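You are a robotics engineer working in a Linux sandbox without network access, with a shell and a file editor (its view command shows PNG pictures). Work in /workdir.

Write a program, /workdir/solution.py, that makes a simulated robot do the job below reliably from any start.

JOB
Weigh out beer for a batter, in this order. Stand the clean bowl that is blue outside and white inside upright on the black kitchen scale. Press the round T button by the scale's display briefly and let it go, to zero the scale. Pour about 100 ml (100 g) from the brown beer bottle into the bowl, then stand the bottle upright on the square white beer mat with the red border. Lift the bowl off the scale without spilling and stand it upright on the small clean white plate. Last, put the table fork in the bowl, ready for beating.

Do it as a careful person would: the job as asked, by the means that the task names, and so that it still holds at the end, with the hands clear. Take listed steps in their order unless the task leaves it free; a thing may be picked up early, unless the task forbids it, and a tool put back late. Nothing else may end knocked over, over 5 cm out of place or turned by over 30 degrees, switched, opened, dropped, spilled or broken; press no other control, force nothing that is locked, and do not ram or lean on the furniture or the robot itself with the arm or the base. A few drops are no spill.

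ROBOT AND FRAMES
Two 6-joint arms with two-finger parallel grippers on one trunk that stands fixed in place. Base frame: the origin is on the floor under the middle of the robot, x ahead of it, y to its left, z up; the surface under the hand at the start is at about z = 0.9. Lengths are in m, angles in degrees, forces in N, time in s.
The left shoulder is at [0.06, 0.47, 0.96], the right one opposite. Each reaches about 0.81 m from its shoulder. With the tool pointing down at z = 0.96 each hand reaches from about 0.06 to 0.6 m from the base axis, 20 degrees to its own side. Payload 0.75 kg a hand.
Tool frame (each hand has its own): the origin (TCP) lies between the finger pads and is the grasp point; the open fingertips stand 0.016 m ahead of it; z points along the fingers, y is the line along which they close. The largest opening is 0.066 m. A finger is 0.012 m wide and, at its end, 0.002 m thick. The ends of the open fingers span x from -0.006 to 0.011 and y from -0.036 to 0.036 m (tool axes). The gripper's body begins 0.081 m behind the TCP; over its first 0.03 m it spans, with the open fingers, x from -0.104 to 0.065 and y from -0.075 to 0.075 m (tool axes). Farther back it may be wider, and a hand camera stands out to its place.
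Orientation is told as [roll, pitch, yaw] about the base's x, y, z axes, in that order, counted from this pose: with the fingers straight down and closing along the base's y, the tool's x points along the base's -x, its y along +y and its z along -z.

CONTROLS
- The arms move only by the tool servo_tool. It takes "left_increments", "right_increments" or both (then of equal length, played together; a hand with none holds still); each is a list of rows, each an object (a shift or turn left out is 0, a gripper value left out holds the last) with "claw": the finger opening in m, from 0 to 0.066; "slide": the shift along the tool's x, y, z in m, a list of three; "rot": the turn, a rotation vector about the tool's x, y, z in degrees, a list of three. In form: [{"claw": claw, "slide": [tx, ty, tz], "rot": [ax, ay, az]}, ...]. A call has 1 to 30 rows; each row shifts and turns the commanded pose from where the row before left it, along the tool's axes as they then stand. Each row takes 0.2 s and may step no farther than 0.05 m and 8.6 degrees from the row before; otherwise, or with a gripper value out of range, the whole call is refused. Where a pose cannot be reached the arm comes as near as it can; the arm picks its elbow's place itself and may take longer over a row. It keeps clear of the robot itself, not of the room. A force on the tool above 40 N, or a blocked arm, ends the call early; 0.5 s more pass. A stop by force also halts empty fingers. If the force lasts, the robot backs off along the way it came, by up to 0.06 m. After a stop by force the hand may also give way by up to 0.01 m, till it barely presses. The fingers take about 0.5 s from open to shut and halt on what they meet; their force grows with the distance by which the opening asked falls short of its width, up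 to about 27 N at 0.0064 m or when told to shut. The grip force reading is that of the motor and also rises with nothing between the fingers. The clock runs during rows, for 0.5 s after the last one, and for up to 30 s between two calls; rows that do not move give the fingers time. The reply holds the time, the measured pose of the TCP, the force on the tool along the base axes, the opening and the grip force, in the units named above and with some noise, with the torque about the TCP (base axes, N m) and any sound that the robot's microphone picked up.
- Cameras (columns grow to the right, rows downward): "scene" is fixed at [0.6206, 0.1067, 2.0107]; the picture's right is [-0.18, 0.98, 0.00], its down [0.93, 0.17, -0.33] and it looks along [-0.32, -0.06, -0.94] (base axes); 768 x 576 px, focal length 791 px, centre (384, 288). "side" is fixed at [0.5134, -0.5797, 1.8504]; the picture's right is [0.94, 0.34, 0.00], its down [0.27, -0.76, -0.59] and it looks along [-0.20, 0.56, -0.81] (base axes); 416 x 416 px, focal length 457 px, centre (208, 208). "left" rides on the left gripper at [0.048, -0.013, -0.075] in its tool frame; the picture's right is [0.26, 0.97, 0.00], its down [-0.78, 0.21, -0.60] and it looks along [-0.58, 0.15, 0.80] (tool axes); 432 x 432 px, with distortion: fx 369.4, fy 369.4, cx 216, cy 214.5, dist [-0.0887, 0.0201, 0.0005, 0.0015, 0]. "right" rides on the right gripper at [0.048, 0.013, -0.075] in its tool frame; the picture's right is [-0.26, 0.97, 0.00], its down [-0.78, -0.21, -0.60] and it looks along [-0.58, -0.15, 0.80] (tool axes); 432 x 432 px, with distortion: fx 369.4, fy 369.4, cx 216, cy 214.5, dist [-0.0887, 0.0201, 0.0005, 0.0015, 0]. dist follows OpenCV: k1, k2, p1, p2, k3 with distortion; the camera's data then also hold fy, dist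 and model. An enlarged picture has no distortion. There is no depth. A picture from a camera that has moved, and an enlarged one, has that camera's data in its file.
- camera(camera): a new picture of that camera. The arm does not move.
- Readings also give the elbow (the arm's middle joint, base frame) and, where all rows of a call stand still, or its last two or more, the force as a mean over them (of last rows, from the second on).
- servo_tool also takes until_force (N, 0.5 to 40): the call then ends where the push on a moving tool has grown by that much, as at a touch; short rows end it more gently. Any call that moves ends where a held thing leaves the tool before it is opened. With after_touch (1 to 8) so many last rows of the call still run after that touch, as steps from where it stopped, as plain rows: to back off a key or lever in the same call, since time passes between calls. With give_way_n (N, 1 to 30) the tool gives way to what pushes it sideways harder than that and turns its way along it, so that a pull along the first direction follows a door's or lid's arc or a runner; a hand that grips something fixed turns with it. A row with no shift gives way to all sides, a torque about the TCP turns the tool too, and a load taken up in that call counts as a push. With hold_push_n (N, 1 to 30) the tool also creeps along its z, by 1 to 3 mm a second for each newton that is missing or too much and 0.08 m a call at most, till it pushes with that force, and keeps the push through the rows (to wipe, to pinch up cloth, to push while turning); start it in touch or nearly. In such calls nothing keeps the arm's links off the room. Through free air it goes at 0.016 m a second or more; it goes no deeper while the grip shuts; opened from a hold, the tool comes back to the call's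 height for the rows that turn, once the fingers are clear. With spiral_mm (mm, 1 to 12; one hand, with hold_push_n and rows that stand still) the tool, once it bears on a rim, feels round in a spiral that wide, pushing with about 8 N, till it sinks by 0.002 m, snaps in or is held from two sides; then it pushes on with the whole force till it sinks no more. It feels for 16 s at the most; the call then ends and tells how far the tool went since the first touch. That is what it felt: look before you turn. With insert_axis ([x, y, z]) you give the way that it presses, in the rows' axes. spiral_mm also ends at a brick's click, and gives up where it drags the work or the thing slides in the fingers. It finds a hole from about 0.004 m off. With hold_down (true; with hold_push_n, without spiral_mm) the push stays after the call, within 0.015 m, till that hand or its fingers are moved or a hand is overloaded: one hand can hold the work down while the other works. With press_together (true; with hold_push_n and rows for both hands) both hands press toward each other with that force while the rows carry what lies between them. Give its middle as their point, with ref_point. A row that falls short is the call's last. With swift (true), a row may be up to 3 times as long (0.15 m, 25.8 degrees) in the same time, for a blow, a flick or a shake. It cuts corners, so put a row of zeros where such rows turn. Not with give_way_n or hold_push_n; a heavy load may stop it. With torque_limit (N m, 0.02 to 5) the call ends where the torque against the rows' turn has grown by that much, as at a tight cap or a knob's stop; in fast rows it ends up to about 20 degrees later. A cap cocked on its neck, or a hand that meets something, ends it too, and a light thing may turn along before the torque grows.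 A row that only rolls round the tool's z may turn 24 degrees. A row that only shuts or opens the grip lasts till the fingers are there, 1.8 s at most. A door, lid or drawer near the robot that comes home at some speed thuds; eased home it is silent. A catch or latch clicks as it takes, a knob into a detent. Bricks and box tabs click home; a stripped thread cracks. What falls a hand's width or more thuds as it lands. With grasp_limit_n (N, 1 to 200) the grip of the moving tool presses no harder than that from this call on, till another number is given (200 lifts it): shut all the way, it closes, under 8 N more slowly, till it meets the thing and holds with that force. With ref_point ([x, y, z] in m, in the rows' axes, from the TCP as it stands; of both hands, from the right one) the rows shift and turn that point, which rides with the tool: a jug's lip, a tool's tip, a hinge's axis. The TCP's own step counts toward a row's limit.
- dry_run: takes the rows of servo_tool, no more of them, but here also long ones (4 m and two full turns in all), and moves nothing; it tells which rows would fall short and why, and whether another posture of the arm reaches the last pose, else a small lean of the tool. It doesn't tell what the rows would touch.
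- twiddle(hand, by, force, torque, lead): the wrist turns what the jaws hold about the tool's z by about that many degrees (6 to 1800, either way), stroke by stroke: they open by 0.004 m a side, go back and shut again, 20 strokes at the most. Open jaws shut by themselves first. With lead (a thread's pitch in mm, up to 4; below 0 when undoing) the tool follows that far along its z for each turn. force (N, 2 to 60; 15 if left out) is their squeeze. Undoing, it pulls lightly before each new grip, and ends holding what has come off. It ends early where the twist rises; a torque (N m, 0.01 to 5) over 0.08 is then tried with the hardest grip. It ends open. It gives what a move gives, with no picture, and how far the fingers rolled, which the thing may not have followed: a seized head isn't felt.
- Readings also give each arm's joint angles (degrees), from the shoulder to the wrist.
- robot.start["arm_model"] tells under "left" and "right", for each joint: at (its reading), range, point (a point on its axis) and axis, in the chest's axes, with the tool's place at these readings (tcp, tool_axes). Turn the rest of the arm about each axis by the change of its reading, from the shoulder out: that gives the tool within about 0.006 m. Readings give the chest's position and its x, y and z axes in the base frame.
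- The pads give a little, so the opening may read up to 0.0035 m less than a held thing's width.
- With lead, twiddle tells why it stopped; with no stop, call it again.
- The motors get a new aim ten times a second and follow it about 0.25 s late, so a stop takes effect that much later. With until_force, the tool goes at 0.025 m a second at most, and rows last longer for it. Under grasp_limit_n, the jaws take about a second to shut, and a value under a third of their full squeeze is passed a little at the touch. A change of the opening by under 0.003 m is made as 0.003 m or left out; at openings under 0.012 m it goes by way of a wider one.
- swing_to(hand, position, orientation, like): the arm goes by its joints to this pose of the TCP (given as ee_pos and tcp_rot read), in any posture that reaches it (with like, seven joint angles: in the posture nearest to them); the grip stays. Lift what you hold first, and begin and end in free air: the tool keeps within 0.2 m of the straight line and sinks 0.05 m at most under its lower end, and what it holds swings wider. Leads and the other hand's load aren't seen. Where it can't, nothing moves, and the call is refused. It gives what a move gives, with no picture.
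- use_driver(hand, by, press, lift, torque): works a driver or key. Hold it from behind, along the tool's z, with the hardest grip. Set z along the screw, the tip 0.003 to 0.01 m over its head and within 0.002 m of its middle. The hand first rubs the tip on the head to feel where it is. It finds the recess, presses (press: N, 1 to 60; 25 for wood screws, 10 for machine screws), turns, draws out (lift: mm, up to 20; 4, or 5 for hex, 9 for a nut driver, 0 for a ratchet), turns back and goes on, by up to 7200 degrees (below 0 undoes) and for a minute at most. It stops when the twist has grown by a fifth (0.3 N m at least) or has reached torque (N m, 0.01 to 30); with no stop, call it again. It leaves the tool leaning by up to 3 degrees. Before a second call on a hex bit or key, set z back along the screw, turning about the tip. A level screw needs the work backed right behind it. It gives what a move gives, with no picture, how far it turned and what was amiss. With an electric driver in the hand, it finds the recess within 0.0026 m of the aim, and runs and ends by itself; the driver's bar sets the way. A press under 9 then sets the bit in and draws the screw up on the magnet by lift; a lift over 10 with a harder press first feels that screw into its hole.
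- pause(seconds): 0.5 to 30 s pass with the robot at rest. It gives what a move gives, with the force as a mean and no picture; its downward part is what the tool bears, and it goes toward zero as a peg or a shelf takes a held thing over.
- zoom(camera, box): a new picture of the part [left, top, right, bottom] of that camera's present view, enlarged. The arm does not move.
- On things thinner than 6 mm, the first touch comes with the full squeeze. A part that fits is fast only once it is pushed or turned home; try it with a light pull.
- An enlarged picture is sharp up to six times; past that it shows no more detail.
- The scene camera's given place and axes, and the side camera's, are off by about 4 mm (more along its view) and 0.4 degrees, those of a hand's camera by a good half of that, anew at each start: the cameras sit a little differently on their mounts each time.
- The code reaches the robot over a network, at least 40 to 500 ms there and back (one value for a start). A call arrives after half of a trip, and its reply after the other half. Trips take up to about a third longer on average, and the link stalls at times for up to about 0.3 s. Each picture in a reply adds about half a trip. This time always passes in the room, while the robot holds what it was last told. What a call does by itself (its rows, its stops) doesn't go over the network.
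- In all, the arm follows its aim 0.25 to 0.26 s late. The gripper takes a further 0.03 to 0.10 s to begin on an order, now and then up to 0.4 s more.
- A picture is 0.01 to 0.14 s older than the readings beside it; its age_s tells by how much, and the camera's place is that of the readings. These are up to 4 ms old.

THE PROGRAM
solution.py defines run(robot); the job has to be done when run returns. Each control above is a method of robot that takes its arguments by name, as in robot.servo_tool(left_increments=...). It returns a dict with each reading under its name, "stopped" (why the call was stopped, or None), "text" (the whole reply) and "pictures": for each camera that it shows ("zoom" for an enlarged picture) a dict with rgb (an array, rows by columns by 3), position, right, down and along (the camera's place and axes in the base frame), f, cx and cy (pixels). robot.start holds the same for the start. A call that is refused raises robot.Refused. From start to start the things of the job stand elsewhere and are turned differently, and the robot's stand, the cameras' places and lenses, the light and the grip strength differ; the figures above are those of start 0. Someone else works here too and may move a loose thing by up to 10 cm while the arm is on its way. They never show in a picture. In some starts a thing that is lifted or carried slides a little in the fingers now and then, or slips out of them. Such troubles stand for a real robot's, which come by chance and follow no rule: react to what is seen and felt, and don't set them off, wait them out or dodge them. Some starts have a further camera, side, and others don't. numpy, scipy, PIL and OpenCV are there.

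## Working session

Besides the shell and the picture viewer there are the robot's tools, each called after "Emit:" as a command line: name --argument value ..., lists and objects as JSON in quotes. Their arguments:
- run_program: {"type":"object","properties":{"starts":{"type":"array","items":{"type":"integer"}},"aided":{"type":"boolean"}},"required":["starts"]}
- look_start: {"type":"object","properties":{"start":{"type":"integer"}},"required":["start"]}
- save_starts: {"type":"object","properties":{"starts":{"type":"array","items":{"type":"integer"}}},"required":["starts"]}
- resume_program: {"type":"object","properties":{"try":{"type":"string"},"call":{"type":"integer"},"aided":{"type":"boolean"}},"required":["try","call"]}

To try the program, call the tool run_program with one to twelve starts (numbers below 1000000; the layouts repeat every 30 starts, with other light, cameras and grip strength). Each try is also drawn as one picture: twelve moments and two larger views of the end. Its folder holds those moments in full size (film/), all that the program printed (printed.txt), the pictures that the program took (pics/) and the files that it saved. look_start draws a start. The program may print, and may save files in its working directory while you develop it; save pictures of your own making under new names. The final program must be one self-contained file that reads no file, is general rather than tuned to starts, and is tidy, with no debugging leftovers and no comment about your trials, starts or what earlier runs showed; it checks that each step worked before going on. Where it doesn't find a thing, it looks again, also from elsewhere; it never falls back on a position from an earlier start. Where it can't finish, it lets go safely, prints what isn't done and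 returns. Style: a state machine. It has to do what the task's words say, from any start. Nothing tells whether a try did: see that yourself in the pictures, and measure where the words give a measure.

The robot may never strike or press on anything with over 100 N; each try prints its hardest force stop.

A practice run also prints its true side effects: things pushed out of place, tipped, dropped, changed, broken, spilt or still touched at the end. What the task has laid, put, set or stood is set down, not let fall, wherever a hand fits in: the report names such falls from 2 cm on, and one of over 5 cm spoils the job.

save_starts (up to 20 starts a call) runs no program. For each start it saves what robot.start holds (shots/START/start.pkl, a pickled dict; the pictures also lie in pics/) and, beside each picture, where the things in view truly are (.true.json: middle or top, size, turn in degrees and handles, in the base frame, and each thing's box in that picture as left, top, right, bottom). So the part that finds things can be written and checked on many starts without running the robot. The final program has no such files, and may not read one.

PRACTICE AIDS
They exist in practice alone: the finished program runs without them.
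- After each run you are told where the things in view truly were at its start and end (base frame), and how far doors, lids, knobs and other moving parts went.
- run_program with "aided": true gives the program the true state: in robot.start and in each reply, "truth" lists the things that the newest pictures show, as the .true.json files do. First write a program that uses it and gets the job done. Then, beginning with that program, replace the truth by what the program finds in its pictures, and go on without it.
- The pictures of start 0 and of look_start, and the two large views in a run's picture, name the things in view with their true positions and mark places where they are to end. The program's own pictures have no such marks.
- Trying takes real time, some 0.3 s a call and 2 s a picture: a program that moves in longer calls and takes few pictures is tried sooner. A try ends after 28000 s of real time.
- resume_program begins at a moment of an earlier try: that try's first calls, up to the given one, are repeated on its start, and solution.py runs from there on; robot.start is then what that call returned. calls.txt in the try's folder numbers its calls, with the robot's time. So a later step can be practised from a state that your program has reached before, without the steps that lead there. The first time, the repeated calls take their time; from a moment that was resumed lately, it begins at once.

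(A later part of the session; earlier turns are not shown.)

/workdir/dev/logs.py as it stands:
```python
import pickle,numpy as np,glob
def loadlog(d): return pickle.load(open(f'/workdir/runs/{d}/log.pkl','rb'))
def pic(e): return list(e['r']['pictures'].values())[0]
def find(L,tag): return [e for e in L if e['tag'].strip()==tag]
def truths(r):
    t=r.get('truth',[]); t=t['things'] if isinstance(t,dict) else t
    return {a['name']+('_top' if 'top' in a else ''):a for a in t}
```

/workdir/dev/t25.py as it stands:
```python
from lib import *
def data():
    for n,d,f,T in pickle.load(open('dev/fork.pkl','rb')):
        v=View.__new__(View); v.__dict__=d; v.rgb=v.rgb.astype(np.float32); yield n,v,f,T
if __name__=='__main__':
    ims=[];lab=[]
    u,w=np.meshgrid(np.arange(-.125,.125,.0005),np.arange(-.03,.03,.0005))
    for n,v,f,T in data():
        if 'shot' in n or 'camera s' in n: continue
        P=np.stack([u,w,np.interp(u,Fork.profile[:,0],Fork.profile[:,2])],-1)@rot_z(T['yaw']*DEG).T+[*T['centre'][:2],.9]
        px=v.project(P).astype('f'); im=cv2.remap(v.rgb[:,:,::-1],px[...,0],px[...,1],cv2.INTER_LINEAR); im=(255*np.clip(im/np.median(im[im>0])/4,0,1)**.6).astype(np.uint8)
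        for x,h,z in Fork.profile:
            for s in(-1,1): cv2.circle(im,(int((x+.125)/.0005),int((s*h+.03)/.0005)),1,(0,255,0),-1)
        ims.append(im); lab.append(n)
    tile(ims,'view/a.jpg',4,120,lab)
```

```bash
cd /workdir; cat src/p6_eyes.py src/p7_plan.py
```

```text
# ---------------------------------------------------------------- looking for things

NEAR_CORNER, FAR_CORNER = np.array([0.18, -0.6]), np.array([0.74, 0.62])


class Eyes:
    """Takes pictures and finds things in them."""

    def __init__(self, link, world):
        self.link, self.world = link, world
        self.first = {name: View(name, picture, world.arms) for name, picture in link.robot.start["pictures"].items()}
        self.fixed = [name for name in ("scene", "side") if name in self.first]
        self.mounts = {name: compose(invert(arm.read_pose()), self.first[name].given)
                       for name, arm in world.arms.items()}

    def preview(self, camera):
        """What is known of a picture before it is taken."""
        view = copy.copy(self.first[camera])
        view.note_arms(self.world.arms)
        if camera in self.mounts:
            view.given = compose(self.world.arms[camera].read_pose(), self.mounts[camera])
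        self.world.admit(view)
        return view

    def take(self, camera, around=None, reach=0.0):
        """A new picture; with around, enlarged to that reach round this point."""
        arguments = {}
        if around is not None:
            view = self.preview(camera)
            local = view.local(around)
            half = np.maximum(reach * view.focal[0] / max(local[2], 0.05), view.size.min() / 12)
            half = half * view.size / view.size.min()
            if (half < 0.45 * view.size).all():
                centre = np.clip(view.pixels(local), half, view.size - half)
                arguments["box"] = [int(round(edge)) for edge in (*(centre - half), *(centre + half))]
        reply = self.link.call("zoom" if arguments else "camera", camera=camera, **arguments)
        view = View(camera, reply["pictures"]["zoom" if arguments else camera], self.world.arms)
        self.world.admit(view)
        return view

    def visible_share(self, camera, thing):
        return Outline(self.world, self.preview(camera), thing, self.world.mean).visible.mean()

    def sees(self, view, thing):
        """Whether the picture shows the thing about where it is thought to be; the estimate is refined if so."""
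        self.world.loosen(thing.name, [0.002, 0.002, 0, 0, 0, 1 * DEG * (len(thing.yaws) > 1)])
        return thing in self.world.update(view)

    def discovers(self, view, thing, low, high, heights):
        """Search a rectangle for the thing, and take it as found if its edges fit there."""
        world = self.world
        guesses = [(*world.search(view, thing, low, high, height), height) for height in heights]
        for pose, score, height in sorted(guesses, key=lambda guess: -guess[1]):
            if score > thing.least_score:
                before = world.mean.copy(), world.cov.copy(), list(world.things), dict(world.blocks)
                world.put(thing, at_height(pose, world.support(thing, pose[:2])), pose[2], 0.006)
                if thing in world.update(view):
                    return True
                world.mean, world.cov, world.things, world.blocks = before
        return False

    def spots(self, camera, thing):
        """Look at a thing with one camera; where it is not as it was, search round that place."""
        place = self.world.place(thing)
        view = self.take(camera, *((place + thing.height * UP / 2, 0.2) if camera in self.fixed else ()))
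        return self.sees(view, thing) or self.discovers(view, thing, place[:2] - 0.13, place[:2] + 0.13,
                                                        sorted({round(place[2], 3), COUNTER}))

    def confirm(self, thing):
        """Look at a thing with the cameras that show most of it. None means that it is hidden from them all."""
        shares = {camera: self.visible_share(camera, thing) for camera in self.first}
        cameras = sorted((camera for camera in shares if shares[camera] > 0.35 or camera == "scene"),
                         key=lambda camera: -shares[camera] - 0.25 * (camera == "scene"))
        if any(self.spots(camera, thing) for camera in cameras):
            return True
        return False if max(shares[camera] for camera in cameras) > 0.6 else None

    def scan(self, camera, thing, whole):
        """Search the whole counter: in the camera's whole picture first, then in enlarged parts of it."""
        world = self.world
        heights = [COUNTER]
        if self.discovers(whole, thing, NEAR_CORNER, FAR_CORNER, heights):
            if camera not in self.fixed or self.sees(self.take(camera, world.place(thing), 0.2), thing):
                return True
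            world.things.remove(thing)
        if camera in self.fixed:
            for y in (0.15, -0.15, 0.42, -0.42):
                centre = np.array([0.45, y, COUNTER])
                if self.discovers(self.take(camera, centre, 0.28), thing, centre[:2] - 0.26, centre[:2] + 0.26, heights):
                    return True
        return False

    def grams(self, camera, scale, refit=True):
        view = self.take(camera, self.world.place(scale, scale.display), 0.05)
        grams = None if refit else read_display(view, self.world.pose(scale))
        if grams is None and self.world.update(view, [scale]):
            grams = read_display(view, self.world.pose(scale))
        return grams


# ---------------------------------------------------------------- planning

MAST = (-0.17, 0.0, 0.06, 2.5)
BACK_HEIGHT = 1.03
HOVER = 0.05
# The bottle's tilt, and how far its mouth is then short of the bowl's middle and above the rim.
POUR_PATH = np.array([(0, 0.15, 0.19), (30, 0.072, 0.165), (45, 0.034, 0.13), (55, 0.018, 0.105), (60, 0.015, 0.093),
                      (75, 0.015, 0.07), (90, 0.015, 0.056), (110, 0.015, 0.05)])


def crowding(gaps, wanted=0.035):
    """Cost of the gaps (last axis) to a number of obstacles."""
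    return np.where(gaps.min(-1) > 0.003, ((np.maximum(wanted - gaps, 0) / 0.012) ** 2).sum(-1), np.inf)


def ball_gaps(centres, radii, others, other_radii):
    return norm(centres[..., None, :] - others[..., None, :, :]) - radii[:, None] - other_radii


class Planner:
    """Chooses postures and ways that keep clear of the things, the back of the counter and the robot itself."""

    def __init__(self, world):
        self.world = world
        self.back = FAR_CORNER[0]

    def balls(self, arm, q, opening, grip=None, load=None):
        centres, radii = arm_balls(arm.shoulder, q, opening)
        if load is None:
            return centres, radii
        held = placed(compose(arm.forward(q), grip), load.balls[:, :3])
        return np.concatenate([centres, held], -2), np.r_[radii, load.balls[:, 3]]

    def balls_now(self, arm, q=None):
        """The balls of an arm and its load, as it stands or in other postures."""
        load = self.world.load_of(arm)
        return self.balls(arm, arm.joints() if q is None else q, arm.width(), load and self.world.in_hand(load), load)

    def post_gaps(self, thing, centres, radii):
        posts = np.array(thing.posts() if thing else [MAST], float).reshape(-1, 4)
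        if thing:
            posts[:, [0, 1, 3]] = placed(self.world.pose(thing), posts[:, [0, 1, 3]])
        aside = np.maximum(norm(centres[..., None, :2] - posts[:, :2]) - posts[:, 2], 0)
        return np.hypot(aside, np.maximum(centres[..., 2:] - posts[:, 3], 0)).min(-1, initial=1) - radii

    def gaps(self, arm, centres, radii, touch=(), ignore=(), avoid=None):
        """The least gap of an arm's balls to each obstacle. The fingers may touch some things; some do not count."""
        index = np.arange(len(radii))
        fingers, arm_end = index < FINGER_BALLS, HAND_BALLS + 11
        outer = (index <= HAND_BALLS) | (index >= arm_end)
        moving = (index < arm_end - 2) | outer
        gaps = [np.where(fingers & bool(touch) | ~moving, 1, centres[..., 2] - radii - COUNTER),
                np.hypot(np.maximum(self.back - centres[..., 0], 0),
                         np.maximum(centres[..., 2] - BACK_HEIGHT, 0)) - radii + 0.015]
        gaps += [np.where(fingers & (thing in touch), 1, self.post_gaps(thing, centres, radii))
                 for thing in self.world.things + [None] if thing not in ignore and not (thing and thing.holder)]
        own = slice(arm_end - 4, arm_end)
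        gaps.append(ball_gaps(centres[..., outer, :], radii[outer], centres[..., own, :], radii[own]).min(-1))
        gaps.append(ball_gaps(centres, radii, *(avoid or self.balls_now(self.world.other(arm)))).min(-1) - 0.01)
        return np.stack([gap.min(-1) for gap in gaps], -1)

    def cost(self, arm, q, opening, grip=None, load=None, **options):
        """Cost of each set of postures (set, posture, joint)."""
        total = strain(q)
        able = np.isfinite(total)
        total[able] += crowding(self.gaps(arm, *self.balls(arm, q[able], opening, grip, load), **options).min(1))
        return total

    def reach_cost(self, arm, pose, bend, opening, steps, **options):
        """Postures and cost for an array of tool poses, each with some shifted copies (pose, step, xyz)."""
        rot, pos = pose
        shifted = pos[:, None] + np.stack(np.broadcast_arrays(0 * pos, *steps), 1)
        q = arm.inverse(np.repeat(rot[:, None], shifted.shape[1], 1), shifted, bend)
        return q, self.cost(arm, q, opening, **options)

    def route(self, arm, goal, pace, turn):
        """Rows of a clear way to a posture, or None. A load turns about the upright only."""
        start, t = arm.wanted(), np.linspace(0, 1, 41)
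        first, last = arm.forward(start), arm.forward(goal)
        loaded = self.world.load_of(arm) is not None
        change = last[0] @ first[0].T
        yaw = np.arctan2(change[1, 0] - change[0, 1], change[0, 0] + change[1, 1])
        paths, costs = [], []
        for height, wait, variant in grid([0, 0.12, 0.16, 0.2, 0.24, 0.29, 0.35], [0, 0.2], [0, 1]):
            share = smooth((t - wait) / (1 - 2 * wait))
            plain = start + share[:, None] * (goal - start)
            rot, pos, _, wrist = chain(arm.shoulder, plain)
            if loaded:
                spin = yaw - variant * np.copysign(2 * np.pi, yaw)
                rot = rot_z(share * spin) @ first[0] @ rot_exp(share[:, None] * rot_log((rot_z(spin) @ first[0]).T @ last[0]))
            hop = np.maximum(COUNTER + height - pos[:, 2], 0) * smooth(np.minimum(t, 1 - t) / (0.4 - wait))
            path = arm.inverse(rot, wrist + rot[..., 2] * WRIST_TO_TCP + hop[:, None] * UP)
            if variant and not loaded:
                path[:, 3:] = plain[:, 3:]
            paths.append(path)
            costs.append(6 * hop.max() + wait)
        paths = np.array(paths)
        costs = costs + strain(paths[:, 3:])
        able = np.isfinite(costs)
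        gaps = self.gaps(arm, *self.balls_now(arm, paths[able]))
        gaps += np.maximum(0.008 - gaps[:, :1], 0)
        far = np.minimum(*(norm(arm.forward(paths[able])[1] - end[1]) for end in (first, last)))
        costs[able] += crowding(gaps, np.minimum(0.025 + 0.4 * far, 0.06)[..., None]).sum(1) / 12
        return self.paced(arm, paths[costs.argmin()], pace, turn) if np.isfinite(costs.min()) else None

    def paced(self, arm, path, pace, turn):
        """The same path in rows that start and end softly."""
        rot, pos = arm.forward(path)
        effort = np.r_[0, np.cumsum(np.max([norm(np.diff(pos, axis=0)) / pace,
                                            norm(rot_log(np.swapaxes(rot[:-1], 1, 2) @ rot[1:])) / (turn * DEG),
                                            np.abs(np.diff(path, axis=0)).max(1) / (1.3 * turn * DEG)], 0) + 1e-9)]
        wanted = effort[-1] * eased(int(1.5 * effort[-1]) + 2)
        return np.stack([np.interp(wanted, effort, joint) for joint in path.T], 1)

    def viewpoints(self, arm, mount, point, distances, wish=(0, 0), avoid=None):
        """Postures from which the hand's camera has a clear view of a point, the best first.

        The wish is the hand's yaw, counted from the way the arm points, and its lean.
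        """
        yaw, lean, roll, distance = grid(np.arange(-90, 91, 15) * DEG, np.arange(-40, 31, 10) * DEG,
                                         np.array([-20, 0, 20]) * DEG, distances).T
        rot = rot_z(bearing(point - arm.shoulder) + yaw) @ rot_y(lean) @ rot_x(roll) @ TOOL_DOWN
        eye = point - rot @ mount[0] @ unit([0, -0.22, 1]) * distance[:, None]
        q, cost = self.reach_cost(arm, (rot, eye - rot @ mount[1]), 1, OPEN, [], avoid=avoid)
        able = np.flatnonzero(np.isfinite(cost))
        ray = point + np.linspace(0.05, 0.9, 12)[:, None] * (eye[able] - point)[:, None]
        width = np.linspace(0.025, 0.005, 12)
        gaps = [ball_gaps(ray, width, *(avoid or self.balls_now(self.world.other(arm)))).min((1, 2))]
        gaps += [self.post_gaps(thing, ray, 0).min(1) for thing in self.world.things if thing.is_tall
                 and not thing.holder and norm((self.world.place(thing) - point)[:2]) > thing.radius]
        cost = cost[able] + ((np.maximum(0.02 - np.stack(gaps, -1), 0) / 0.008) ** 2).sum(-1) + (
            ((yaw - wish[0]) / 0.7) ** 2 + ((lean - wish[1]) / 0.4) ** 2 + (roll / 0.5) ** 2
            + ((distance - distances[0]) / 0.08) ** 2)[able]
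        return q[able[np.argsort(cost)], 0]

    def bowl_grasp(self, bowl, spot, parked):
        """The arm and rim grasp that best take the bowl to a spot, with the postures at both ends."""
        sides, pitches = np.arange(0, 360, 15) * DEG, np.arange(-45, 46, 15) * DEG
        choices = grid([-1, 1], pitches, sides)
        rot, pos = bowl.grasp(choices[:, 2], choices[:, 0], choices[:, 1])
        best = np.inf, None
        for arm in self.world.arms.values():
            if self.world.load_of(arm):
                continue
            (take, take_cost), (put, put_cost) = (
                self.reach_cost(arm, (rot, pos + place), 1, OPEN, [-0.07 * rot[..., 2], 0.06 * UP],
                                touch=[bowl], ignore=[bowl], avoid=parked[arm.name])
                for place in (self.world.place(bowl), spot))
            take, put = take[:, 0].reshape(-1, len(sides), 1, 6), put[:, 0].reshape(-1, 1, len(sides), 6)
            cost = (take_cost + (choices[:, 1] / 0.4) ** 2).reshape(-1, len(sides), 1) + put_cost.reshape(-1, 1, len(sides))
            cost = np.nan_to_num(cost + 0.4 * norm(take - put) ** 2, nan=np.inf, posinf=np.inf)
            grip, first, last = np.unravel_index(cost.argmin(), cost.shape)
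            if cost.min() < best[0]:
                flip, pitch, side = choices[grip * len(sides) + first]
                best = cost.min(), (arm, bowl.grasp(side, flip, pitch), take[grip, first, 0], put[grip, 0, last])
        if best[1] is None:
            raise Trouble("no way to carry the bowl")
        return best[1]

    def stand_options(self, arm, thing, grip, spot, bend, avoid=None):
        """Tool poses that stand a held thing on a spot, with their postures (down, backed off, above) and costs."""
        rot, pos = compose((rot_z(np.arange(0, 360, 7.5) * DEG), spot), invert(grip))
        q, cost = self.reach_cost(arm, (rot, pos), bend, OPEN, [-0.07 * rot[..., 2], HOVER * UP],
                                  touch=[thing], ignore=[thing], avoid=avoid)
        return (rot, pos), q, cost

    def pour_poses(self, arm, grip, rim, side, skew, tilts):
        """Tool poses that tilt the held bottle over the bowl's rim, the hand pointing to that side."""
        way = heading(side - arm.side * np.pi / 2 + skew)
        rot = rot_exp(np.cross(UP, way) * tilts[:, None] * DEG) @ rot_z(side - bearing(grip[0][2]))
        back, high = (np.interp(tilts, POUR_PATH[:, 0], POUR_PATH[:, column])[:, None] for column in (1, 2))
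        return compose((rot, rim - back * way + high * UP - rot[..., 2] * Bottle.height), invert(grip))

    def pour_options(self, arm, bottle, grip, rim, avoid):
        """Ways (side, skew) to pour, with their postures from upright to fully tilted and their costs."""
        ways = grid(np.arange(-90, 91, 10) * DEG, np.arange(-20, 21, 10) * DEG)
        q = np.array([arm.inverse(*self.pour_poses(arm, grip, rim, *way, np.linspace(0, 100, 9)), -1) for way in ways])
        cost = self.cost(arm, q, OPEN, grip, bottle, ignore=[bottle], avoid=avoid)
        return ways, q, cost + (ways[:, 1] / 0.3) ** 2

    def bottle_grasp(self, bottle, rim, spot, parked):
        """The arm and grasp that best take the bottle, pour from it if a rim is given, and stand it on a spot."""
        sides, best = np.arange(-120, 121, 7.5) * DEG, (np.inf, None)
        for arm in self.world.arms.values():
            for pitch in np.array([10, 17, 25]) * DEG:
                rot, pos = bottle.grasp(sides, pitch)
                q, cost = self.reach_cost(arm, (rot, pos + self.world.place(bottle)), -1, OPEN,
                                          [-0.06 * rot[..., 2], -0.11 * rot[..., 2], HOVER * UP],
                                          touch=[bottle], avoid=parked[arm.name])
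                if not np.isfinite(cost.min()):
                    continue
                grip = invert(bottle.grasp(0.0, pitch))
                total = cost.min() + 6 * pitch + self.stand_options(arm, bottle, grip, spot, -1, parked[arm.name])[2].min()
                if rim is not None:
                    total += self.pour_options(arm, bottle, grip, rim, parked[arm.name])[2].min()
                if total < best[0]:
                    best = total, (arm, bottle.grasp(sides[cost.argmin()], pitch), q[cost.argmin(), 2])
        if best[1] is None:
            raise Trouble("no way to carry the bottle")
        return best[1]

    def lay_options(self, arm, fork, grip, bowl, avoid=None):
        """Ways to lay the held fork in the bowl, with their postures (down, backed off, above) and costs."""
        ways = np.arange(0, 360, 10) * DEG
        rot, pos = compose(fork.lying_in_bowl(ways), invert(grip))
        q, cost = self.reach_cost(arm, (rot, pos + self.world.place(bowl)), 1, fork.opening,
                                  [-0.07 * rot[..., 2], 0.085 * UP], touch=[bowl], avoid=avoid)
        return ways, q, cost

    def fork_grasp(self, fork, bowl, parked):
        """The arm and grasp that best take the fork and lay it in the bowl."""
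        choices, best = grid([-1, 1], np.array([-13, 0, 13]) * DEG), (np.inf, None)
        for arm in self.world.arms.values():
            for flip, pitch in choices:
                grasp = fork.grasp(flip, pitch)
                rot, pos = compose(self.world.pose(fork), grasp)
                q, cost = self.reach_cost(arm, (rot[None], pos[None]), 1, fork.opening, [-0.08 * rot[:, 2]],
                                          touch=[fork], avoid=parked[arm.name])
                _, ends, end_cost = self.lay_options(arm, fork, invert(grasp), bowl, parked[arm.name])
                total = cost[0] + 4 * abs(pitch) + np.nanmin(np.r_[np.inf, end_cost + 0.3 * norm(ends[:, 0] - q[0, 0]) ** 2])
                if total < best[0]:
                    best = total, (arm, grasp, q[0, 1])
        if best[1] is None:
            raise Trouble("no way to carry the fork")
        return best[1]

    def press_options(self, scale, parked):
        """The arm and the tool's axes that best press the scale's button with shut fingers."""
        yaw, lean = grid(np.arange(-90, 91, 15) * DEG, np.arange(-35, 1, 5) * DEG).T
        best = np.inf, None
        for arm in self.world.arms.values():
            if self.world.load_of(arm):
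                continue
            button = self.world.place(scale, scale.button)
            rot = rot_z(bearing(button - arm.shoulder) + yaw) @ rot_y(lean) @ TOOL_DOWN
            q, cost = self.reach_cost(arm, (rot, button - rot @ FINGERTIP), 1, 0.0, [0.1 * UP],
                                      touch=[scale], avoid=parked[arm.name])
            cost += (lean / 0.3) ** 2 + (yaw / 1.5) ** 2
            if cost.min() < best[0]:
                best = cost.min(), (arm, rot[cost.argmin()], q[cost.argmin(), 1])
        if best[1] is None:
            raise Trouble("no way to the scale's button")
        return best[1]
```

```bash
cd /workdir; cat src/p8_moves.py; cat dev/shim.py dev/e_job.py dev/e_truefork.py
```

```text
# ---------------------------------------------------------------- handling

class Hands:
    """Both arms at work: going places, watching, taking things up and setting them down."""

    def __init__(self, link, world, eyes, planner):
        self.link, self.world, self.eyes, self.planner = link, world, eyes, planner
        self.arms = list(world.arms.values())
        self.parked = {world.other(arm).name: planner.balls(arm, self.rest(arm), OPEN) for arm in self.arms}

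    def rest(self, arm):
        """Out to the side, where the arm hides nothing."""
        place = at_height(arm.shoulder + (0.14, 0.25 * arm.side, 0), COUNTER + 0.3)
        return arm.inverse(rot_z(60 * DEG * arm.side) @ TOOL_DOWN, place, 1)

    def high(self, arm, bend):
        """High over the robot's own stand, where the wrist can bend through to its other side."""
        return np.array([-65 * arm.side, -20, 105, 0, 60 * bend, 0]) * DEG

    def check(self, arm, why=None):
        """Stop the step if a move was cut short or the load is gone."""
        load = self.world.load_of(arm)
        if load and not load.held_width[0] < arm.width() < load.held_width[1]:
            raise Trouble(f"the {load.name} is no longer in the hand")
        if why:
            raise Trouble(f"the {arm.name} arm stopped: {why}")

    def travel(self, arm, goals, claw=None):
        """Go to the first of these postures to which there is a clear way. Returns its number."""
        load = self.world.load_of(arm)
        if arm.lost_aim and not load:
            arm.swing(arm.joints())
        if len(goals) and goals[0][4] * arm.wanted()[4] < 0:
            if not self.world.load_of(self.world.other(arm)):
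                self.park(self.world.other(arm), unless_clear_of=self.high(arm, 0))
            self.travel(arm, [self.high(arm, np.sign(arm.wanted()[4]))])
            arm.swing(self.high(arm, np.sign(goals[0][4])))
        for number, goal in enumerate(goals[:12]):
            path = self.planner.route(arm, goal, *((0.028, 5.0) if load else (0.045, 7.5)))
            if path is not None:
                self.check(arm, arm.follow(path, claw=claw))
                return number
        raise Trouble(f"no clear way for the {arm.name} arm")

    def park(self, arm, unless_clear_of=None):
        if unless_clear_of is not None:
            passing = self.planner.balls(self.world.other(arm), unless_clear_of, OPEN)
            if ball_gaps(*passing, *self.planner.balls_now(arm)).min() > 0.08:
                return
        if np.abs(arm.wanted() - self.rest(arm)).max() > 10 * DEG:
            self.travel(arm, [self.rest(arm)], OPEN)

    def watch(self, arm, point, distances, skip=0, **options):
        """Turn this hand's camera to a point."""
        postures = self.planner.viewpoints(arm, self.eyes.mounts[arm.name], point, distances, **options)
        self.travel(arm, postures[skip::3], OPEN)

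    def stand_by(self, arm, point, way, grip, load):
        """Let the free arm watch a point from beside the way of the working arm, or else keep out of that way."""
        helper = self.world.other(arm)
        if self.world.load_of(helper):
            return
        centres, radii = self.planner.balls(arm, way, OPEN, grip, load)
        centres = np.vstack([centres, centres + (HOVER + 0.02) * UP])
        try:
            self.watch(helper, point, (0.3, 0.38, 0.48), avoid=(centres.reshape(-1, 3), np.tile(radii, len(centres)) + 0.015))
        except Trouble:
            self.park(helper)

    def take(self, arm, thing, grasp, standoffs, look):
        """Close in on a thing, looking at it from each standoff, then grip and lift it. grasp() gives the tool's pose."""
        for standoff in standoffs:
            rot, pos = grasp()
            self.check(arm, arm.move(rot, pos - rot[:, 2] * standoff, pace=0.025))
            arm.settle(0.0015)
            before = self.world.place(thing)
            if not look() or norm(self.world.place(thing) - before) > 0.012:
                raise Trouble(f"the {thing.name} is not where it was")
        rot, pos = grasp()
        if norm(np.cross(pos - arm.goal()[1], rot[:, 2])) > 0.001:
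            self.check(arm, arm.move(rot, pos - rot[:, 2] * standoffs[-1], pace=0.01))
        self.check(arm, arm.move(rot, pos, pace=0.012, claw=thing.opening))
        arm.settle(0.002, 2)
        self.check(arm, arm.grip(0))
        if not thing.held_width[0] < arm.width() < thing.held_width[1]:
            raise Trouble(f"the fingers missed the {thing.name}")
        across = unit(at_height(rot[:, 1], 0))
        self.world.attach(thing, arm, across * (across @ (arm.pose()[1] - pos)))
        self.check(arm, arm.shift(HOVER * UP, pace=0.018))
        arm.settle(0.004, 2)
        self.check(arm)

    def stand(self, thing, base=None):
        """Set a held thing down on its base, or back where it stood."""
        arm, world = thing.holder, self.world

        def seat():
            return world.place(base, base.seat) if base else thing.last_stand

        for _ in range(4):
            spot = seat()
            (rots, places), q, cost = self.planner.stand_options(arm, thing, world.in_hand(thing), spot,
                                                                 np.sign(arm.wanted()[4]))
            cost = cost + 0.4 * norm(np.nan_to_num(q[:, 2]) - arm.wanted()) ** 2
            order = np.argsort(cost)[:np.isfinite(cost).sum()]
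            chosen = order[self.travel(arm, q[order, 2])]
            arm.settle(0.004, 2)
            if base and self.eyes.confirm(base) is False:
                raise Trouble(f"the {base.name} is not where it was")
            if norm(seat() - spot) < 0.012:
                break
        else:
            raise Trouble(f"the {base.name} does not stay in its place")
        rot, pos = rots[chosen], places[chosen] + seat() - spot
        self.check(arm, arm.move(rot, pos + 0.02 * UP, pace=0.015))
        arm.settle(0.003, 2, np.diag([1, 1, 0.2]))
        self.check(arm)
        self.check(arm, arm.move(rot, pos - 0.003 * UP, least=9, trim=np.zeros(6)))
        landed = world.place(thing)
        arm.relax()
        self.let_go(arm, thing.opening)
        world.put(thing, at_height(landed, seat()[2]))
        self.back_off(arm)

    def let_go(self, arm, opening):
        arm.grip(opening, rows=2)
        if arm.width() < opening - 0.006:
            arm.grip(opening, rows=4)

    def back_off(self, arm, distance=0.07):
        self.check(arm, arm.shift(-distance * arm.goal()[0][:, 2], pace=0.018))


# ---- development shim
import os, sys, pickle, time
START=int(os.getcwd().split('start')[-1].split('_')[0])
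sys.stdout=open('out.txt','w',buffering=1)
np.set_printoptions(precision=4,suppress=True,linewidth=200)
LOG=[]; TAG=['']; TRUTH={}
class Spy:
    def __init__(s,robot):
        s._r=robot; s.Refused=robot.Refused; s.start=robot.start; s.resumed='arm_model' not in robot.start or robot.start.get('time_s',1)>0
        if s.resumed:
            f=f'/workdir/shots/{START}/start.pkl'
            if not os.path.exists(f): f=sorted(__import__('glob').glob(f'/workdir/runs/*_start{START}/start.pkl'))[0]
            first=pickle.load(open(f,'rb')); s.start={**first,**robot.pause(seconds=.5),'pictures':first['pictures']}
        else: pickle.dump(s.start,open('start.pkl','wb'))
        s.state=s.start; s._note('start',{},s.start)
    def _note(s,name,kw,r):
        t=r.get('truth',[]); t=t['things'] if isinstance(t,dict) else t
        for a in t: TRUTH[a['name']+('_top' if 'top' in a else '')]=a
        if 'left_ee_pos' in r: s.state={k:v for k,v in r.items() if k not in('pictures','text','truth')}
        LOG.append(dict(tag=f"{name} {kw.get('camera','')} {TAG[0]}".replace('  ',' '),kw=kw,r=r,state=s.state,extra=EXTRA()))
    def __getattr__(s,name):
        def f(**kw):
            r=getattr(s._r,name)(**kw); s._note(name,kw,r); return r
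        return f
def EXTRA(): return None
def th(k):
    t=TRUTH[k]; return t['centre'],t.get('yaw'),t.get('tilt'),t.get('foot_top_z')
def run(robot):
    try: experiment(Spy(robot))
    finally: pickle.dump(LOG,open('log.pkl','wb'))
JOB=[None]
def EXTRA():
    j=JOB[0]
    if j is None: return None
    w=j.world
    return dict(things={t.name:(*w.pose(t),t.holder and t.holder.name) for t in w.things},mean=w.mean.copy(),cov=w.cov.astype(np.float32),blocks=dict(w.blocks),
        grips={t.name:t.grip_pose for t in w.things if t.holder},aim={h:a.aim.copy() for h,a in w.arms.items()},trim={h:a.trim.copy() for h,a in w.arms.items()},
        stack=[f.f_code.co_name for f in frames()],grams=j.grams,tilt=j.tilt)
def frames():
    f=sys._getframe(); out=[]
    while f: out.append(f); f=f.f_back
    return [f for f in out[::-1] if f.f_code.co_filename==out[0].f_code.co_filename][2:-4]
def experiment(robot):
    job=Job(robot); JOB[0]=job
    ns=job.next_state
    def nxt():
        s=ns(); TAG[0]=s.__name__ if s else ''; return s
    job.next_state=nxt
    PATCH(job)
    job.run()
def PATCH(job): pass
def PATCH(job):
    def put():
        c,yaw,_,_=th('table fork'); job.world.put(job.fork,[c[0],c[1],.9],yaw*DEG,.001); return True
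    def find():
        for cam in job.eyes.fixed:
            job.eyes.take(cam)
            job.eyes.take(cam,np.array([.35,-.3,.9]),.27)
            job.eyes.take(cam,np.array(th('table fork')[0]),.14)
        put()
    job.find_fork=find
    job.eyes.spots_fork=lambda cam,fork: job.eyes.take(cam) and put()
    ins=job.inspect
    def inspect():
        job.eyes.take('right'); job.hands.watch(job.world.arms['right'],job.rim(),(.28,.33)); job.eyes.take('right'); ins()
        for cam in job.eyes.fixed: job.eyes.take(cam,job.rim(),.14)
    job.inspect=inspect
```

```bash
cd /workdir; cat src/p9_job.py
```

```text
# ---------------------------------------------------------------- the job

TARGET_GRAMS = 100
MOST_TILT = 104
MOST_TRIES = 6


class Job:
    """A state machine: each state does one step and checks it; the next state follows from what holds by then."""

    def __init__(self, robot):
        self.link, self.world = Link(robot), World()
        self.world.arms.update({name: Arm(self.link, self.world, name) for name in ("left", "right")})
        self.eyes, self.planner = Eyes(self.link, self.world), Planner(self.world)
        self.hands = Hands(self.link, self.world, self.eyes, self.planner)
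        self.bowl, self.scale, self.bottle = Bowl(), Scale(), Bottle()
        self.mat, self.plate, self.fork = Mat(), Plate(), Fork()
        self.surveyed = self.calibrated = self.zeroed = self.poured = self.fork_in = self.inspected = False
        self.grams = self.pressed = self.tilt = 0

    def next_state(self):
        if not self.surveyed:
            return self.survey
        if not self.calibrated:
            return self.calibrate
        if not self.poured:
            if not self.stands(self.bowl, self.scale):
                return self.bowl_to_scale
            return self.pour if self.zeroed else self.zero_scale
        if not self.stands(self.bottle, self.mat):
            return self.bottle_to_mat
        if not self.stands(self.bowl, self.plate):
            return self.bowl_to_plate
        if not self.fork_in:
            return self.fork_to_bowl
        return None if self.inspected else self.inspect

    def run(self):
        tries = {}
        while state := self.next_state():
            name = state.__name__.replace("_", " ")
            tries[name] = tries.get(name, 0) + 1
            if tries[name] > MOST_TRIES:
                return self.give_up()
            print(f"{self.link.now():6.1f} s  {name}")
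            try:
                state()
            except (Trouble, self.link.robot.Refused) as trouble:
                print(f"{self.link.now():6.1f} s  trouble: {trouble}")
                self.attempt(self.recover)
        print(f"Done: {self.grams} g of beer, bottle on the mat, bowl on the plate, fork in the bowl.")

    def attempt(self, action, *arguments):
        try:
            action(*arguments)
        except (Trouble, self.link.robot.Refused) as trouble:
            print(f"{self.link.now():6.1f} s  trouble: {trouble}")

    def stands(self, thing, base):
        if thing.holder or thing not in self.world.things or base not in self.world.things:
            return False
        return norm((self.world.place(thing) - self.world.place(base, base.seat))[:2]) < base.seat_margin

    def rim(self):
        return self.world.place(self.bowl, self.bowl.height * UP)

    def require(self, *things):
        for thing in things:
            if not thing.holder and self.eyes.confirm(thing) is False:
                raise Trouble(f"the {thing.name} is not where it was")

    # ---- finding the things

    def survey(self):
        for arm in self.hands.arms:
            if not self.world.load_of(arm):
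                if self.planner.back == FAR_CORNER[0]:
                    arm.swing(self.hands.rest(arm))
                self.hands.park(arm)
        wanted = [self.plate, self.scale, self.mat, self.bowl, self.bottle]
        for camera in self.eyes.fixed:
            missing = [thing for thing in wanted if thing not in self.world.things]
            whole = missing and self.eyes.take(camera)
            for thing in missing:
                self.eyes.scan(camera, thing, whole)
        for thing in wanted:
            if thing not in self.world.things:
                self.search_by_hand(thing)
        self.planner.back = max(self.world.place(self.scale)[0] + 0.125, self.world.place(self.bottle)[0] + 0.05)
        self.surveyed = True

    def search_by_hand(self, thing):
        for y in (0.15, -0.15, 0.38, -0.38):
            arm = self.world.arms["left" if y > 0 else "right"]
            if not self.world.load_of(arm):
                self.hands.watch(arm, np.array([0.42, y, COUNTER]), (0.42, 0.48))
                view = self.eyes.take(arm.name)
                self.world.update(view)
                found = self.eyes.scan(arm.name, thing, view)
                self.hands.park(arm)
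                if found:
                    return
        raise Trouble(f"the {thing.name} is nowhere to be seen")

    def calibrate(self):
        """Look at known things from several sides with each hand, to learn where the hands truly are."""
        world = self.world
        display, plate, bowl = world.place(self.scale, self.scale.display), world.place(self.plate), self.rim()
        for name, points in (("right", (plate, (plate + display) / 2, display)),
                             ("left", (bowl, (bowl + world.place(self.mat)) / 2, (bowl + display) / 2))):
            arm, good = world.arms[name], 0
            for point, wish in zip(points, ((0, -0.1), (-1.1, 0.3), (1.1, -0.3))):
                self.hands.watch(arm, point, (0.33, 0.28, 0.38), wish=(wish[0] * -arm.side, wish[1]))
                good += bool(world.update(self.eyes.take(name)))
            if good < 2:
                raise Trouble(f"the {name} hand's camera does not see the things")
            if name == "right":
                self.hands.park(arm)
        self.calibrated = True

    # ---- the steps

    def bowl_to_scale(self):
        if self.bottle.holder:
            self.hands.stand(self.bottle)
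        self.zeroed = False
        self.carry_bowl(self.scale)

    def bowl_to_plate(self):
        self.carry_bowl(self.plate)

    def carry_bowl(self, base):
        hands, world, bowl = self.hands, self.world, self.bowl
        if not bowl.holder:
            self.require(bowl, base)
            spot = world.place(base, base.seat)
            arm, (rot, pos), first, last = self.planner.bowl_grasp(bowl, spot, hands.parked)
            hands.park(self.world.other(arm))
            hands.travel(arm, [arm.inverse(rot, world.place(bowl) + pos - 0.07 * rot[:, 2], 1)], OPEN)
            sight = world.place(base, base.display) if base is self.scale else spot
            hands.stand_by(arm, sight, np.linspace(first, last, 4), invert((rot, pos)), bowl)
            hands.take(arm, bowl, lambda: (rot, world.place(bowl) + pos), [0.07],
                       lambda: self.eyes.spots(arm.name, bowl) or self.eyes.confirm(bowl))
        arm = bowl.holder
        hands.stand(bowl, base)
        hands.park(arm)
        self.require(bowl, base)

    def read_scale(self, arm, avoid=None):
        """Bring this hand's camera to where it can read the display, and read it."""
        for skip in (0, 10, 40):
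            self.hands.watch(arm, self.world.place(self.scale, self.scale.display), (0.22, 0.27, 0.33), skip, avoid=avoid)
            grams = self.eyes.grams(arm.name, self.scale)
            if grams is not None:
                return grams
        raise Trouble("the display cannot be read")

    def zero_scale(self):
        arm, rot, posture = self.planner.press_options(self.scale, self.hands.parked)
        if not self.world.load_of(self.world.other(arm)):
            self.hands.park(self.world.other(arm))
        if self.read_scale(arm) < 100 and not self.pressed:
            raise Trouble("the scale does not feel the bowl")
        self.hands.travel(arm, [posture])
        arm.settle()
        self.require(self.scale)
        press = self.world.place(self.scale, self.scale.button) - rot @ FINGERTIP
        self.hands.check(arm, arm.move(rot, press + 0.009 * UP, pace=0.02, claw=0))
        arm.settle(0.001, 4)
        depth = 0.01 + 0.004 * min(self.pressed, 3)
        heights = np.r_[np.linspace(0.004, -depth, 4), -depth, 0, 0.015, 0.035, 0.06, 0.08, 0.09]
        self.pressed += 1
        self.hands.check(arm, arm.follow(arm.inverse(np.tile(rot, (len(heights), 1, 1)), press + heights[:, None] * UP)))
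        if self.read_scale(arm) > 1:
            raise Trouble("the display does not show zero")
        self.zeroed = True
        self.hands.park(arm)

    def take_bottle(self, rim):
        world, bottle = self.world, self.bottle
        self.require(bottle)
        arm, (rot, pos), posture = self.planner.bottle_grasp(bottle, rim, world.place(self.mat, self.mat.seat),
                                                             self.hands.parked)
        self.hands.park(self.world.other(arm))
        self.hands.travel(arm, [posture], OPEN)
        self.hands.take(arm, bottle, lambda: (rot, world.place(bottle) + pos), [0.11, 0.06, 0.03],
                        lambda: self.eyes.spots(arm.name, bottle))

    def measure_bottle(self):
        """See how the bottle sits in the fingers, in case it has slid."""
        view = self.eyes.take(self.bottle.holder.name)
        for slack in (1, 4):
            self.world.loosen("bottle", slack * np.array([0.001, 0.001, 0.002, 0.7 * DEG, 0.7 * DEG, 0]))
            if self.world.update(view, [self.bottle]):
                return

    def pour(self):
        hands, bottle = self.hands, self.bottle
        if not bottle.holder:
            self.require(self.bowl)
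            self.take_bottle(self.rim())
        arm = bottle.holder
        self.measure_bottle()
        rim = self.rim()
        ways, postures, cost = self.planner.pour_options(arm, bottle, self.world.in_hand(bottle), rim,
                                                         hands.parked[arm.name])
        if not np.isfinite(cost.min()):
            raise Trouble("no way to pour")
        way, postures = ways[cost.argmin()], postures[cost.argmin()]
        hands.travel(arm, postures[:1])
        centres, radii = self.planner.balls_now(arm, postures)
        reader = self.world.other(arm)
        shown = self.read_scale(reader, (centres.reshape(-1, 3), np.tile(radii, len(postures))))
        if self.grams == 0 and shown > 3:
            self.zeroed = False
            raise Trouble("the display does not show zero")
        self.grams = shown
        self.require(self.bowl)
        self.measure_bottle()
        if not self.stands(self.bowl, self.scale) or norm(self.rim() - rim) > 0.01:
            raise Trouble("the bowl is not where it was")
        grip, rim = self.world.in_hand(bottle), self.rim()

        def tilt_through(tilts):
            poses = self.planner.pour_poses(arm, grip, rim, *way, np.array(tilts, float))
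            self.tilt = tilts[-1]
            hands.check(arm, arm.follow(arm.inverse(*poses)))

        self.tilt = 0
        hands.check(arm, arm.move(*(part[0] for part in self.planner.pour_poses(arm, grip, rim, *way, np.zeros(1)))))
        try:
            tilt_through(50 * eased(16))
            for _ in range(3):
                self.dose(tilt_through, reader)
                if self.grams >= TARGET_GRAMS - 5 or self.tilt >= MOST_TILT - 12:
                    break
        finally:
            if arm.width() > bottle.held_width[0]:
                tilt_through(self.tilt * (1 - eased(4 + int(self.tilt / 4))))
        self.poured = True

    def dose(self, tilt_through, reader):
        """Tilt on in steps that are sized by the display, and cut the stream off as it nears the target."""
        step, then, blind = 0.0, self.link.now() - 1, 0
        while self.tilt < MOST_TILT:
            shown = self.eyes.grams(reader.name, self.scale, refit=False)
            if shown is None or not -6 < shown - self.grams < 120:
                blind += 1
                if blind > 1:
                    raise Trouble("the display cannot be read")
                continue
            rate = max(shown - self.grams, 0) / (self.link.now() - then)
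            self.grams, then, blind = max(shown, self.grams), self.link.now(), 0
            if shown + rate >= TARGET_GRAMS - 1:
                break
            per_degree = np.interp(self.tilt, (60, 75, 82), (5, 13, 20))
            room = TARGET_GRAMS + 3 - shown - 2.2 * rate - 0.7 * step * per_degree * (shown > 0)
            step = np.clip(0.7 * room / per_degree, 0, np.interp(self.tilt, (68, 78), (3, 1.25)))
            tilt_through([self.tilt + step])
        tilt_through(self.tilt - np.array([5, 9, 10]))
        self.link.wait(1.5)
        self.grams = self.eyes.grams(reader.name, self.scale) or self.grams

    def bottle_to_mat(self):
        hands, bottle = self.hands, self.bottle
        if not bottle.holder:
            self.take_bottle(None)
        arm = bottle.holder
        self.require(self.mat)
        self.measure_bottle()
        spot = self.world.place(self.mat, self.mat.seat)
        _, postures, cost = self.planner.stand_options(arm, bottle, self.world.in_hand(bottle), spot, -1, hands.parked[arm.name])
        if np.isfinite(cost.min()):
            hands.stand_by(arm, spot, np.linspace(arm.wanted(), postures[cost.argmin(), 0], 4),
                           self.world.in_hand(bottle), bottle)
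        hands.stand(bottle, self.mat)
        self.eyes.spots(arm.name, bottle)
        hands.park(arm)
        self.require(bottle, self.mat)

    def fork_to_bowl(self):
        hands, world, fork = self.hands, self.world, self.fork
        if not fork.holder:
            for arm in hands.arms:
                hands.park(arm)
            self.find_fork()
            arm, grasp, posture = self.planner.fork_grasp(fork, self.bowl, hands.parked)
            hands.watch(arm, world.place(fork), (0.28, 0.24, 0.32), wish=(wrap(posture[0] - posture[5]) - posture[0], 0))
            if not self.eyes.spots_fork(arm.name, fork):
                raise Trouble("the fork is not where it was")
            arm, grasp, posture = self.planner.fork_grasp(fork, self.bowl, hands.parked)
            hands.travel(arm, [posture], OPEN)
            hands.take(arm, fork, lambda: compose(world.pose(fork), grasp), [0.08],
                       lambda: self.eyes.spots_fork(arm.name, fork))
        arm = fork.holder
        self.require(self.bowl)
        grip = world.in_hand(fork)
        ways, q, cost = self.planner.lay_options(arm, fork, grip, self.bowl)
        cost = cost + 0.3 * norm(np.nan_to_num(q[:, 2]) - arm.wanted()) ** 2
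        order = np.argsort(cost)[:np.isfinite(cost).sum()]
        way = ways[order[hands.travel(arm, q[order, 2])]]
        arm.settle()
        before = world.place(self.bowl)
        self.require(self.bowl)
        if norm(world.place(self.bowl) - before) > 0.012:
            raise Trouble("the bowl is not where it was")
        rot, pos = compose(fork.lying_in_bowl(way), invert(grip))
        hands.check(arm, arm.move(rot, pos + world.place(self.bowl) + 0.012 * UP, pace=0.015))
        arm.settle(0.0015)
        hands.check(arm, arm.move(rot, pos + world.place(self.bowl), least=4))
        hands.let_go(arm, fork.opening)
        fork.holder = None
        world.things.remove(fork)
        hands.back_off(arm)
        self.fork_in = True

    def find_fork(self):
        raise Trouble("the fork is nowhere to be seen")

    def inspect(self):
        for arm in self.hands.arms:
            self.hands.park(arm)
        self.require(self.bowl, self.plate, self.bottle, self.mat)
        self.inspected = True

    # ---- when a step fails

    def recover(self):
        """Let go of what is not held well, get the free hands out of the way and look for everything anew."""
        world, hands = self.world, self.hands
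        for arm in hands.arms:
            load = world.load_of(arm)
            if load and load.held_width[0] < arm.width() < load.held_width[1]:
                continue
            if load:
                spot = world.place(load)
                world.put(load, at_height(spot, world.support(load, spot[:2])), world.value(load.name)[5], 0.01)
            hands.let_go(arm, OPEN)
            if arm.pose()[1][2] < COUNTER + 0.16:
                self.attempt(hands.back_off, arm)
        for thing in list(world.things):
            if thing.has_edges and not thing.holder:
                self.eyes.confirm(thing)
        for arm in hands.arms:
            if not world.load_of(arm):
                hands.park(arm)
        for thing in list(world.things):
            if thing.has_edges and not thing.holder and self.eyes.confirm(thing) is False:
                world.things.remove(thing)
                self.surveyed = False

    def give_up(self):
        for arm in self.hands.arms:
            load = self.world.load_of(arm)
            if load:
                self.attempt(self.hands.stand, load)
        for arm in self.hands.arms:
            if not self.world.load_of(arm):
                self.attempt(self.hands.park, arm)
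        steps = (("bowl on the scale and scale zeroed", self.zeroed), ("beer poured", self.poured),
                 ("bottle on the mat", self.stands(self.bottle, self.mat)),
                 ("bowl on the plate", self.stands(self.bowl, self.plate)), ("fork in the bowl", self.fork_in),
                 ("last look", self.inspected))
        print("Not done: " + "; ".join(step for step, done in steps if not done) + ".")


def run(robot):
    Job(robot).run()
```

```bash
cd /workdir; cat dev/t26.py dev/forkdata.py dev/lib.py dev/show.py; ls runs shots | head -80
```

```text
from t25 import *
import lib
lib.EPS=float(sys.argv[1]); lib.W=np.array([1,1,.7,.7,.8,1.5]); lib.W/=lib.W.sum(); M=Fork().parts(); ok=[];t0=time.time(); np.set_printoptions(precision=2)
for n,v,f,T in data():
    if len(sys.argv)>2 and not eval(sys.argv[2]): continue
    c=np.array(T['centre']); P=placed((rot_z(T['yaw']*DEG),at_height(c,.9)),np.vstack(M[:-1])[:,0]); px=v.project(P); vis=(v.within(px)&(sample(f,px,0)>0)).mean()
    ln=Lines(v,f,c); G=ln.guesses(np.array([.18,-.62]),np.array([.6,.1])); fl=ln.smoothed(.0007)
    far=(norm(G[:,:2]-c[:2])>.04)|(abs(wrap(G[:,2]-T['yaw']*DEG))>.3); p2,s2=ln.best_pose(M,G[far]); line=f'{n:26s} vis {vis:.2f} {1000/ln.pixels_per_metre:.2f}mm other {s2:.2f} {p2} {ln.part_scores(fl,M,p2[None])[0]}'
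    s=np.nan
    if vis>.9:
        p,s=ln.best_pose(M,G); d=np.r_[(p[:2]-c[:2])*1000,wrap(p[2]-T['yaw']*DEG)/DEG]; line+=f' | {d.round()} {s:.2f} {ln.part_scores(fl,M,p[None])[0]}'
    ok.append((s,s2))
    if vis>.9 or s2>.3: print(line)
ok=np.array(ok); print('ok',np.nanpercentile(ok[:,0],[0,10,50]),'other',np.percentile(ok[:,1],[50,90,100]),time.time()-t0)
from show import *
D=[]
for run in('008_start0','008_start2','008_start5'):
    L=loadlog(run); T=truth(int(run[9:]))['table fork']; seen=[]
    for i,e in enumerate(L[:-1]):
        if not e['extra'] or not e['r'].get('pictures') or 'grams' in e['extra']['stack']: continue
        if e['extra']['things'].get('fork',(0,0,None))[2]: break
        if 'camera s' in e['tag'] or 'camera left' in e['tag']: continue
        link,w=restore(L,i); v=View(e['kw']['camera'],pic(e),w.arms); w.admit(v); key=np.r_[v.centre,v.given[1]*3000]
        if any(norm(key-k)<30 for k in seen): continue
        seen.append(key); D.append((f"{run[9:]} {i} {e['tag'][:12]}",v,w.free_of_cover(v),T))
for s in(0,1,4):
    L=loadlog(f'004_start{s}'); link,w=setup(L[0]['r'] if 'arm_model' in L[0]['r'] else load(s)); T=truth(s)['table fork']
    for e in L[1:]:
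        if 'table fork' in e['tag'] or 'zoom' in e['tag'] and ('plate' in e['tag'] or 'scale' in e['tag']): v=view_of(link,w,e); D.append((f"004 {s} {e['tag'][:20]}",v,w.free_of_cover(v),T))
for s in range(40):
    st=load(s); link,w=setup(st); T=truth(s).get('table fork')
    for c in('right',):
        v=View(c,st['pictures'][c],w.arms); w.admit(v); D.append((f'shot {s} {c}',v,w.free_of_cover(v),T))
for d in D: d[1].rgb=d[1].rgb.astype(np.float16)
pickle.dump([(n,v.__dict__,f,T) for n,v,f,T in D],open('dev/fork.pkl','wb')); print(len(D))
import sys,glob; sys.path.insert(0,'/workdir/dev')
for f in sorted(glob.glob('/workdir/src/p*.py')): exec(compile(open(f).read(),f,'exec'))
from logs import *
from sheet import load,truth
from tile import tile
import time
np.set_printoptions(precision=4,suppress=True,linewidth=200)
NAMES={'plate':'side plate','bowl':'cereal bowl','mat':'beer mat','scale':'kitchen scale','bottle':'beer bottle','fork':'table fork'}
class FakeRobot:
    def __init__(s,start): s.start=start
def setup(start):
    link=Link(FakeRobot(start)); w=World(); w.arms.update({h:Arm(link,w,h) for h in('left','right')}); return link,w
def view_of(link,w,e):
    link.readings={**link.readings,**e['state']}; c=e['kw']['camera'] if 'kw' in e else e['tag'].split()[1]
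    v=View(c,pic(e),w.arms); w.admit(v); return v
def draw(w,v,k=2,things=None):
    im=np.clip(v.rgb[:,:,::-1],0,255).astype(np.uint8); free=w.free_of_cover(v)
    im=cv2.resize(im,None,fx=k,fy=k,interpolation=cv2.INTER_CUBIC)
    cs,_=cv2.findContours(cv2.resize(1-free,None,fx=k,fy=k,interpolation=0),cv2.RETR_LIST,cv2.CHAIN_APPROX_SIMPLE); cv2.drawContours(im,cs,-1,(255,128,0),1)
    for t in things or w.things:
        o=Outline(w,v,t,w.mean); off,f=o.measure(4)
        for a,vis,ff,r in zip(o.at,o.visible,f,off/o.noise):
            if v.within(a): cv2.circle(im,tuple(np.round((a+.5)*k-.5).astype(int)),2,(0,255,0) if ff and abs(r)<2.2 else (0,0,255) if vis else (255,0,255),-1)
    return im
"""show.py RUN i,j,k cols height : pictures of these log entries with the outlines as estimated after them"""
from lib import *
CL=dict(plate=Plate,bowl=Bowl,mat=Mat,scale=Scale,bottle=Bottle,fork=Fork)
def restore(L,i,after=True):
    link,w=setup(L[0]['r']); x=L[i+after]['extra']; link.readings={**link.readings,**L[i]['state']}
    w.mean,w.cov,w.blocks=x['mean'].copy(),x['cov'].astype(float),dict(x['blocks'])
    for n,(R,p,h) in x['things'].items():
        t=CL[n](); w.things.append(t)
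        if h: t.holder=w.arms[h]; t.grip_pose=x['grips'][n]
    for h,a in w.arms.items(): a.aim,a.trim=x['aim'][h],x['trim'][h]
    return link,w
def thing(w,n): return next(t for t in w.things if t.name==n)
if __name__=='__main__':
    L=loadlog(sys.argv[1]); ims=[]; idx=eval('list('+sys.argv[2]+')') if ',' in sys.argv[2] or 'range' in sys.argv[2] else [int(sys.argv[2])]
    idx=[i for i in idx if L[i]['r'].get('pictures')]
    for i in idx:
        link,w=restore(L,i); v=View(L[i]['kw']['camera'],pic(L[i]),w.arms); v.pose=w.camera_pose(v)
        ims.append(draw(w,v,2,[t for t in w.things if t.has_edges]) if len(sys.argv)<6 else pic(L[i])['rgb'][:,:,::-1].copy())
    tile(ims,'view/a.jpg',int(sys.argv[3]),int(sys.argv[4]),[f"{i} {L[i]['tag']}" for i in idx])
runs:
003_start0
004_start0
004_start1
004_start4
005_start0
006_start0
007_start0
008_start0
008_start2
008_start5

shots:
0
1
10
11
12
13
14
15
16
17
18
19
2
20
21
22
23
24
25
26
27
28
29
3
30
31
32
33
34
35
36
37
38
39
4
5
6
7
8
9
```

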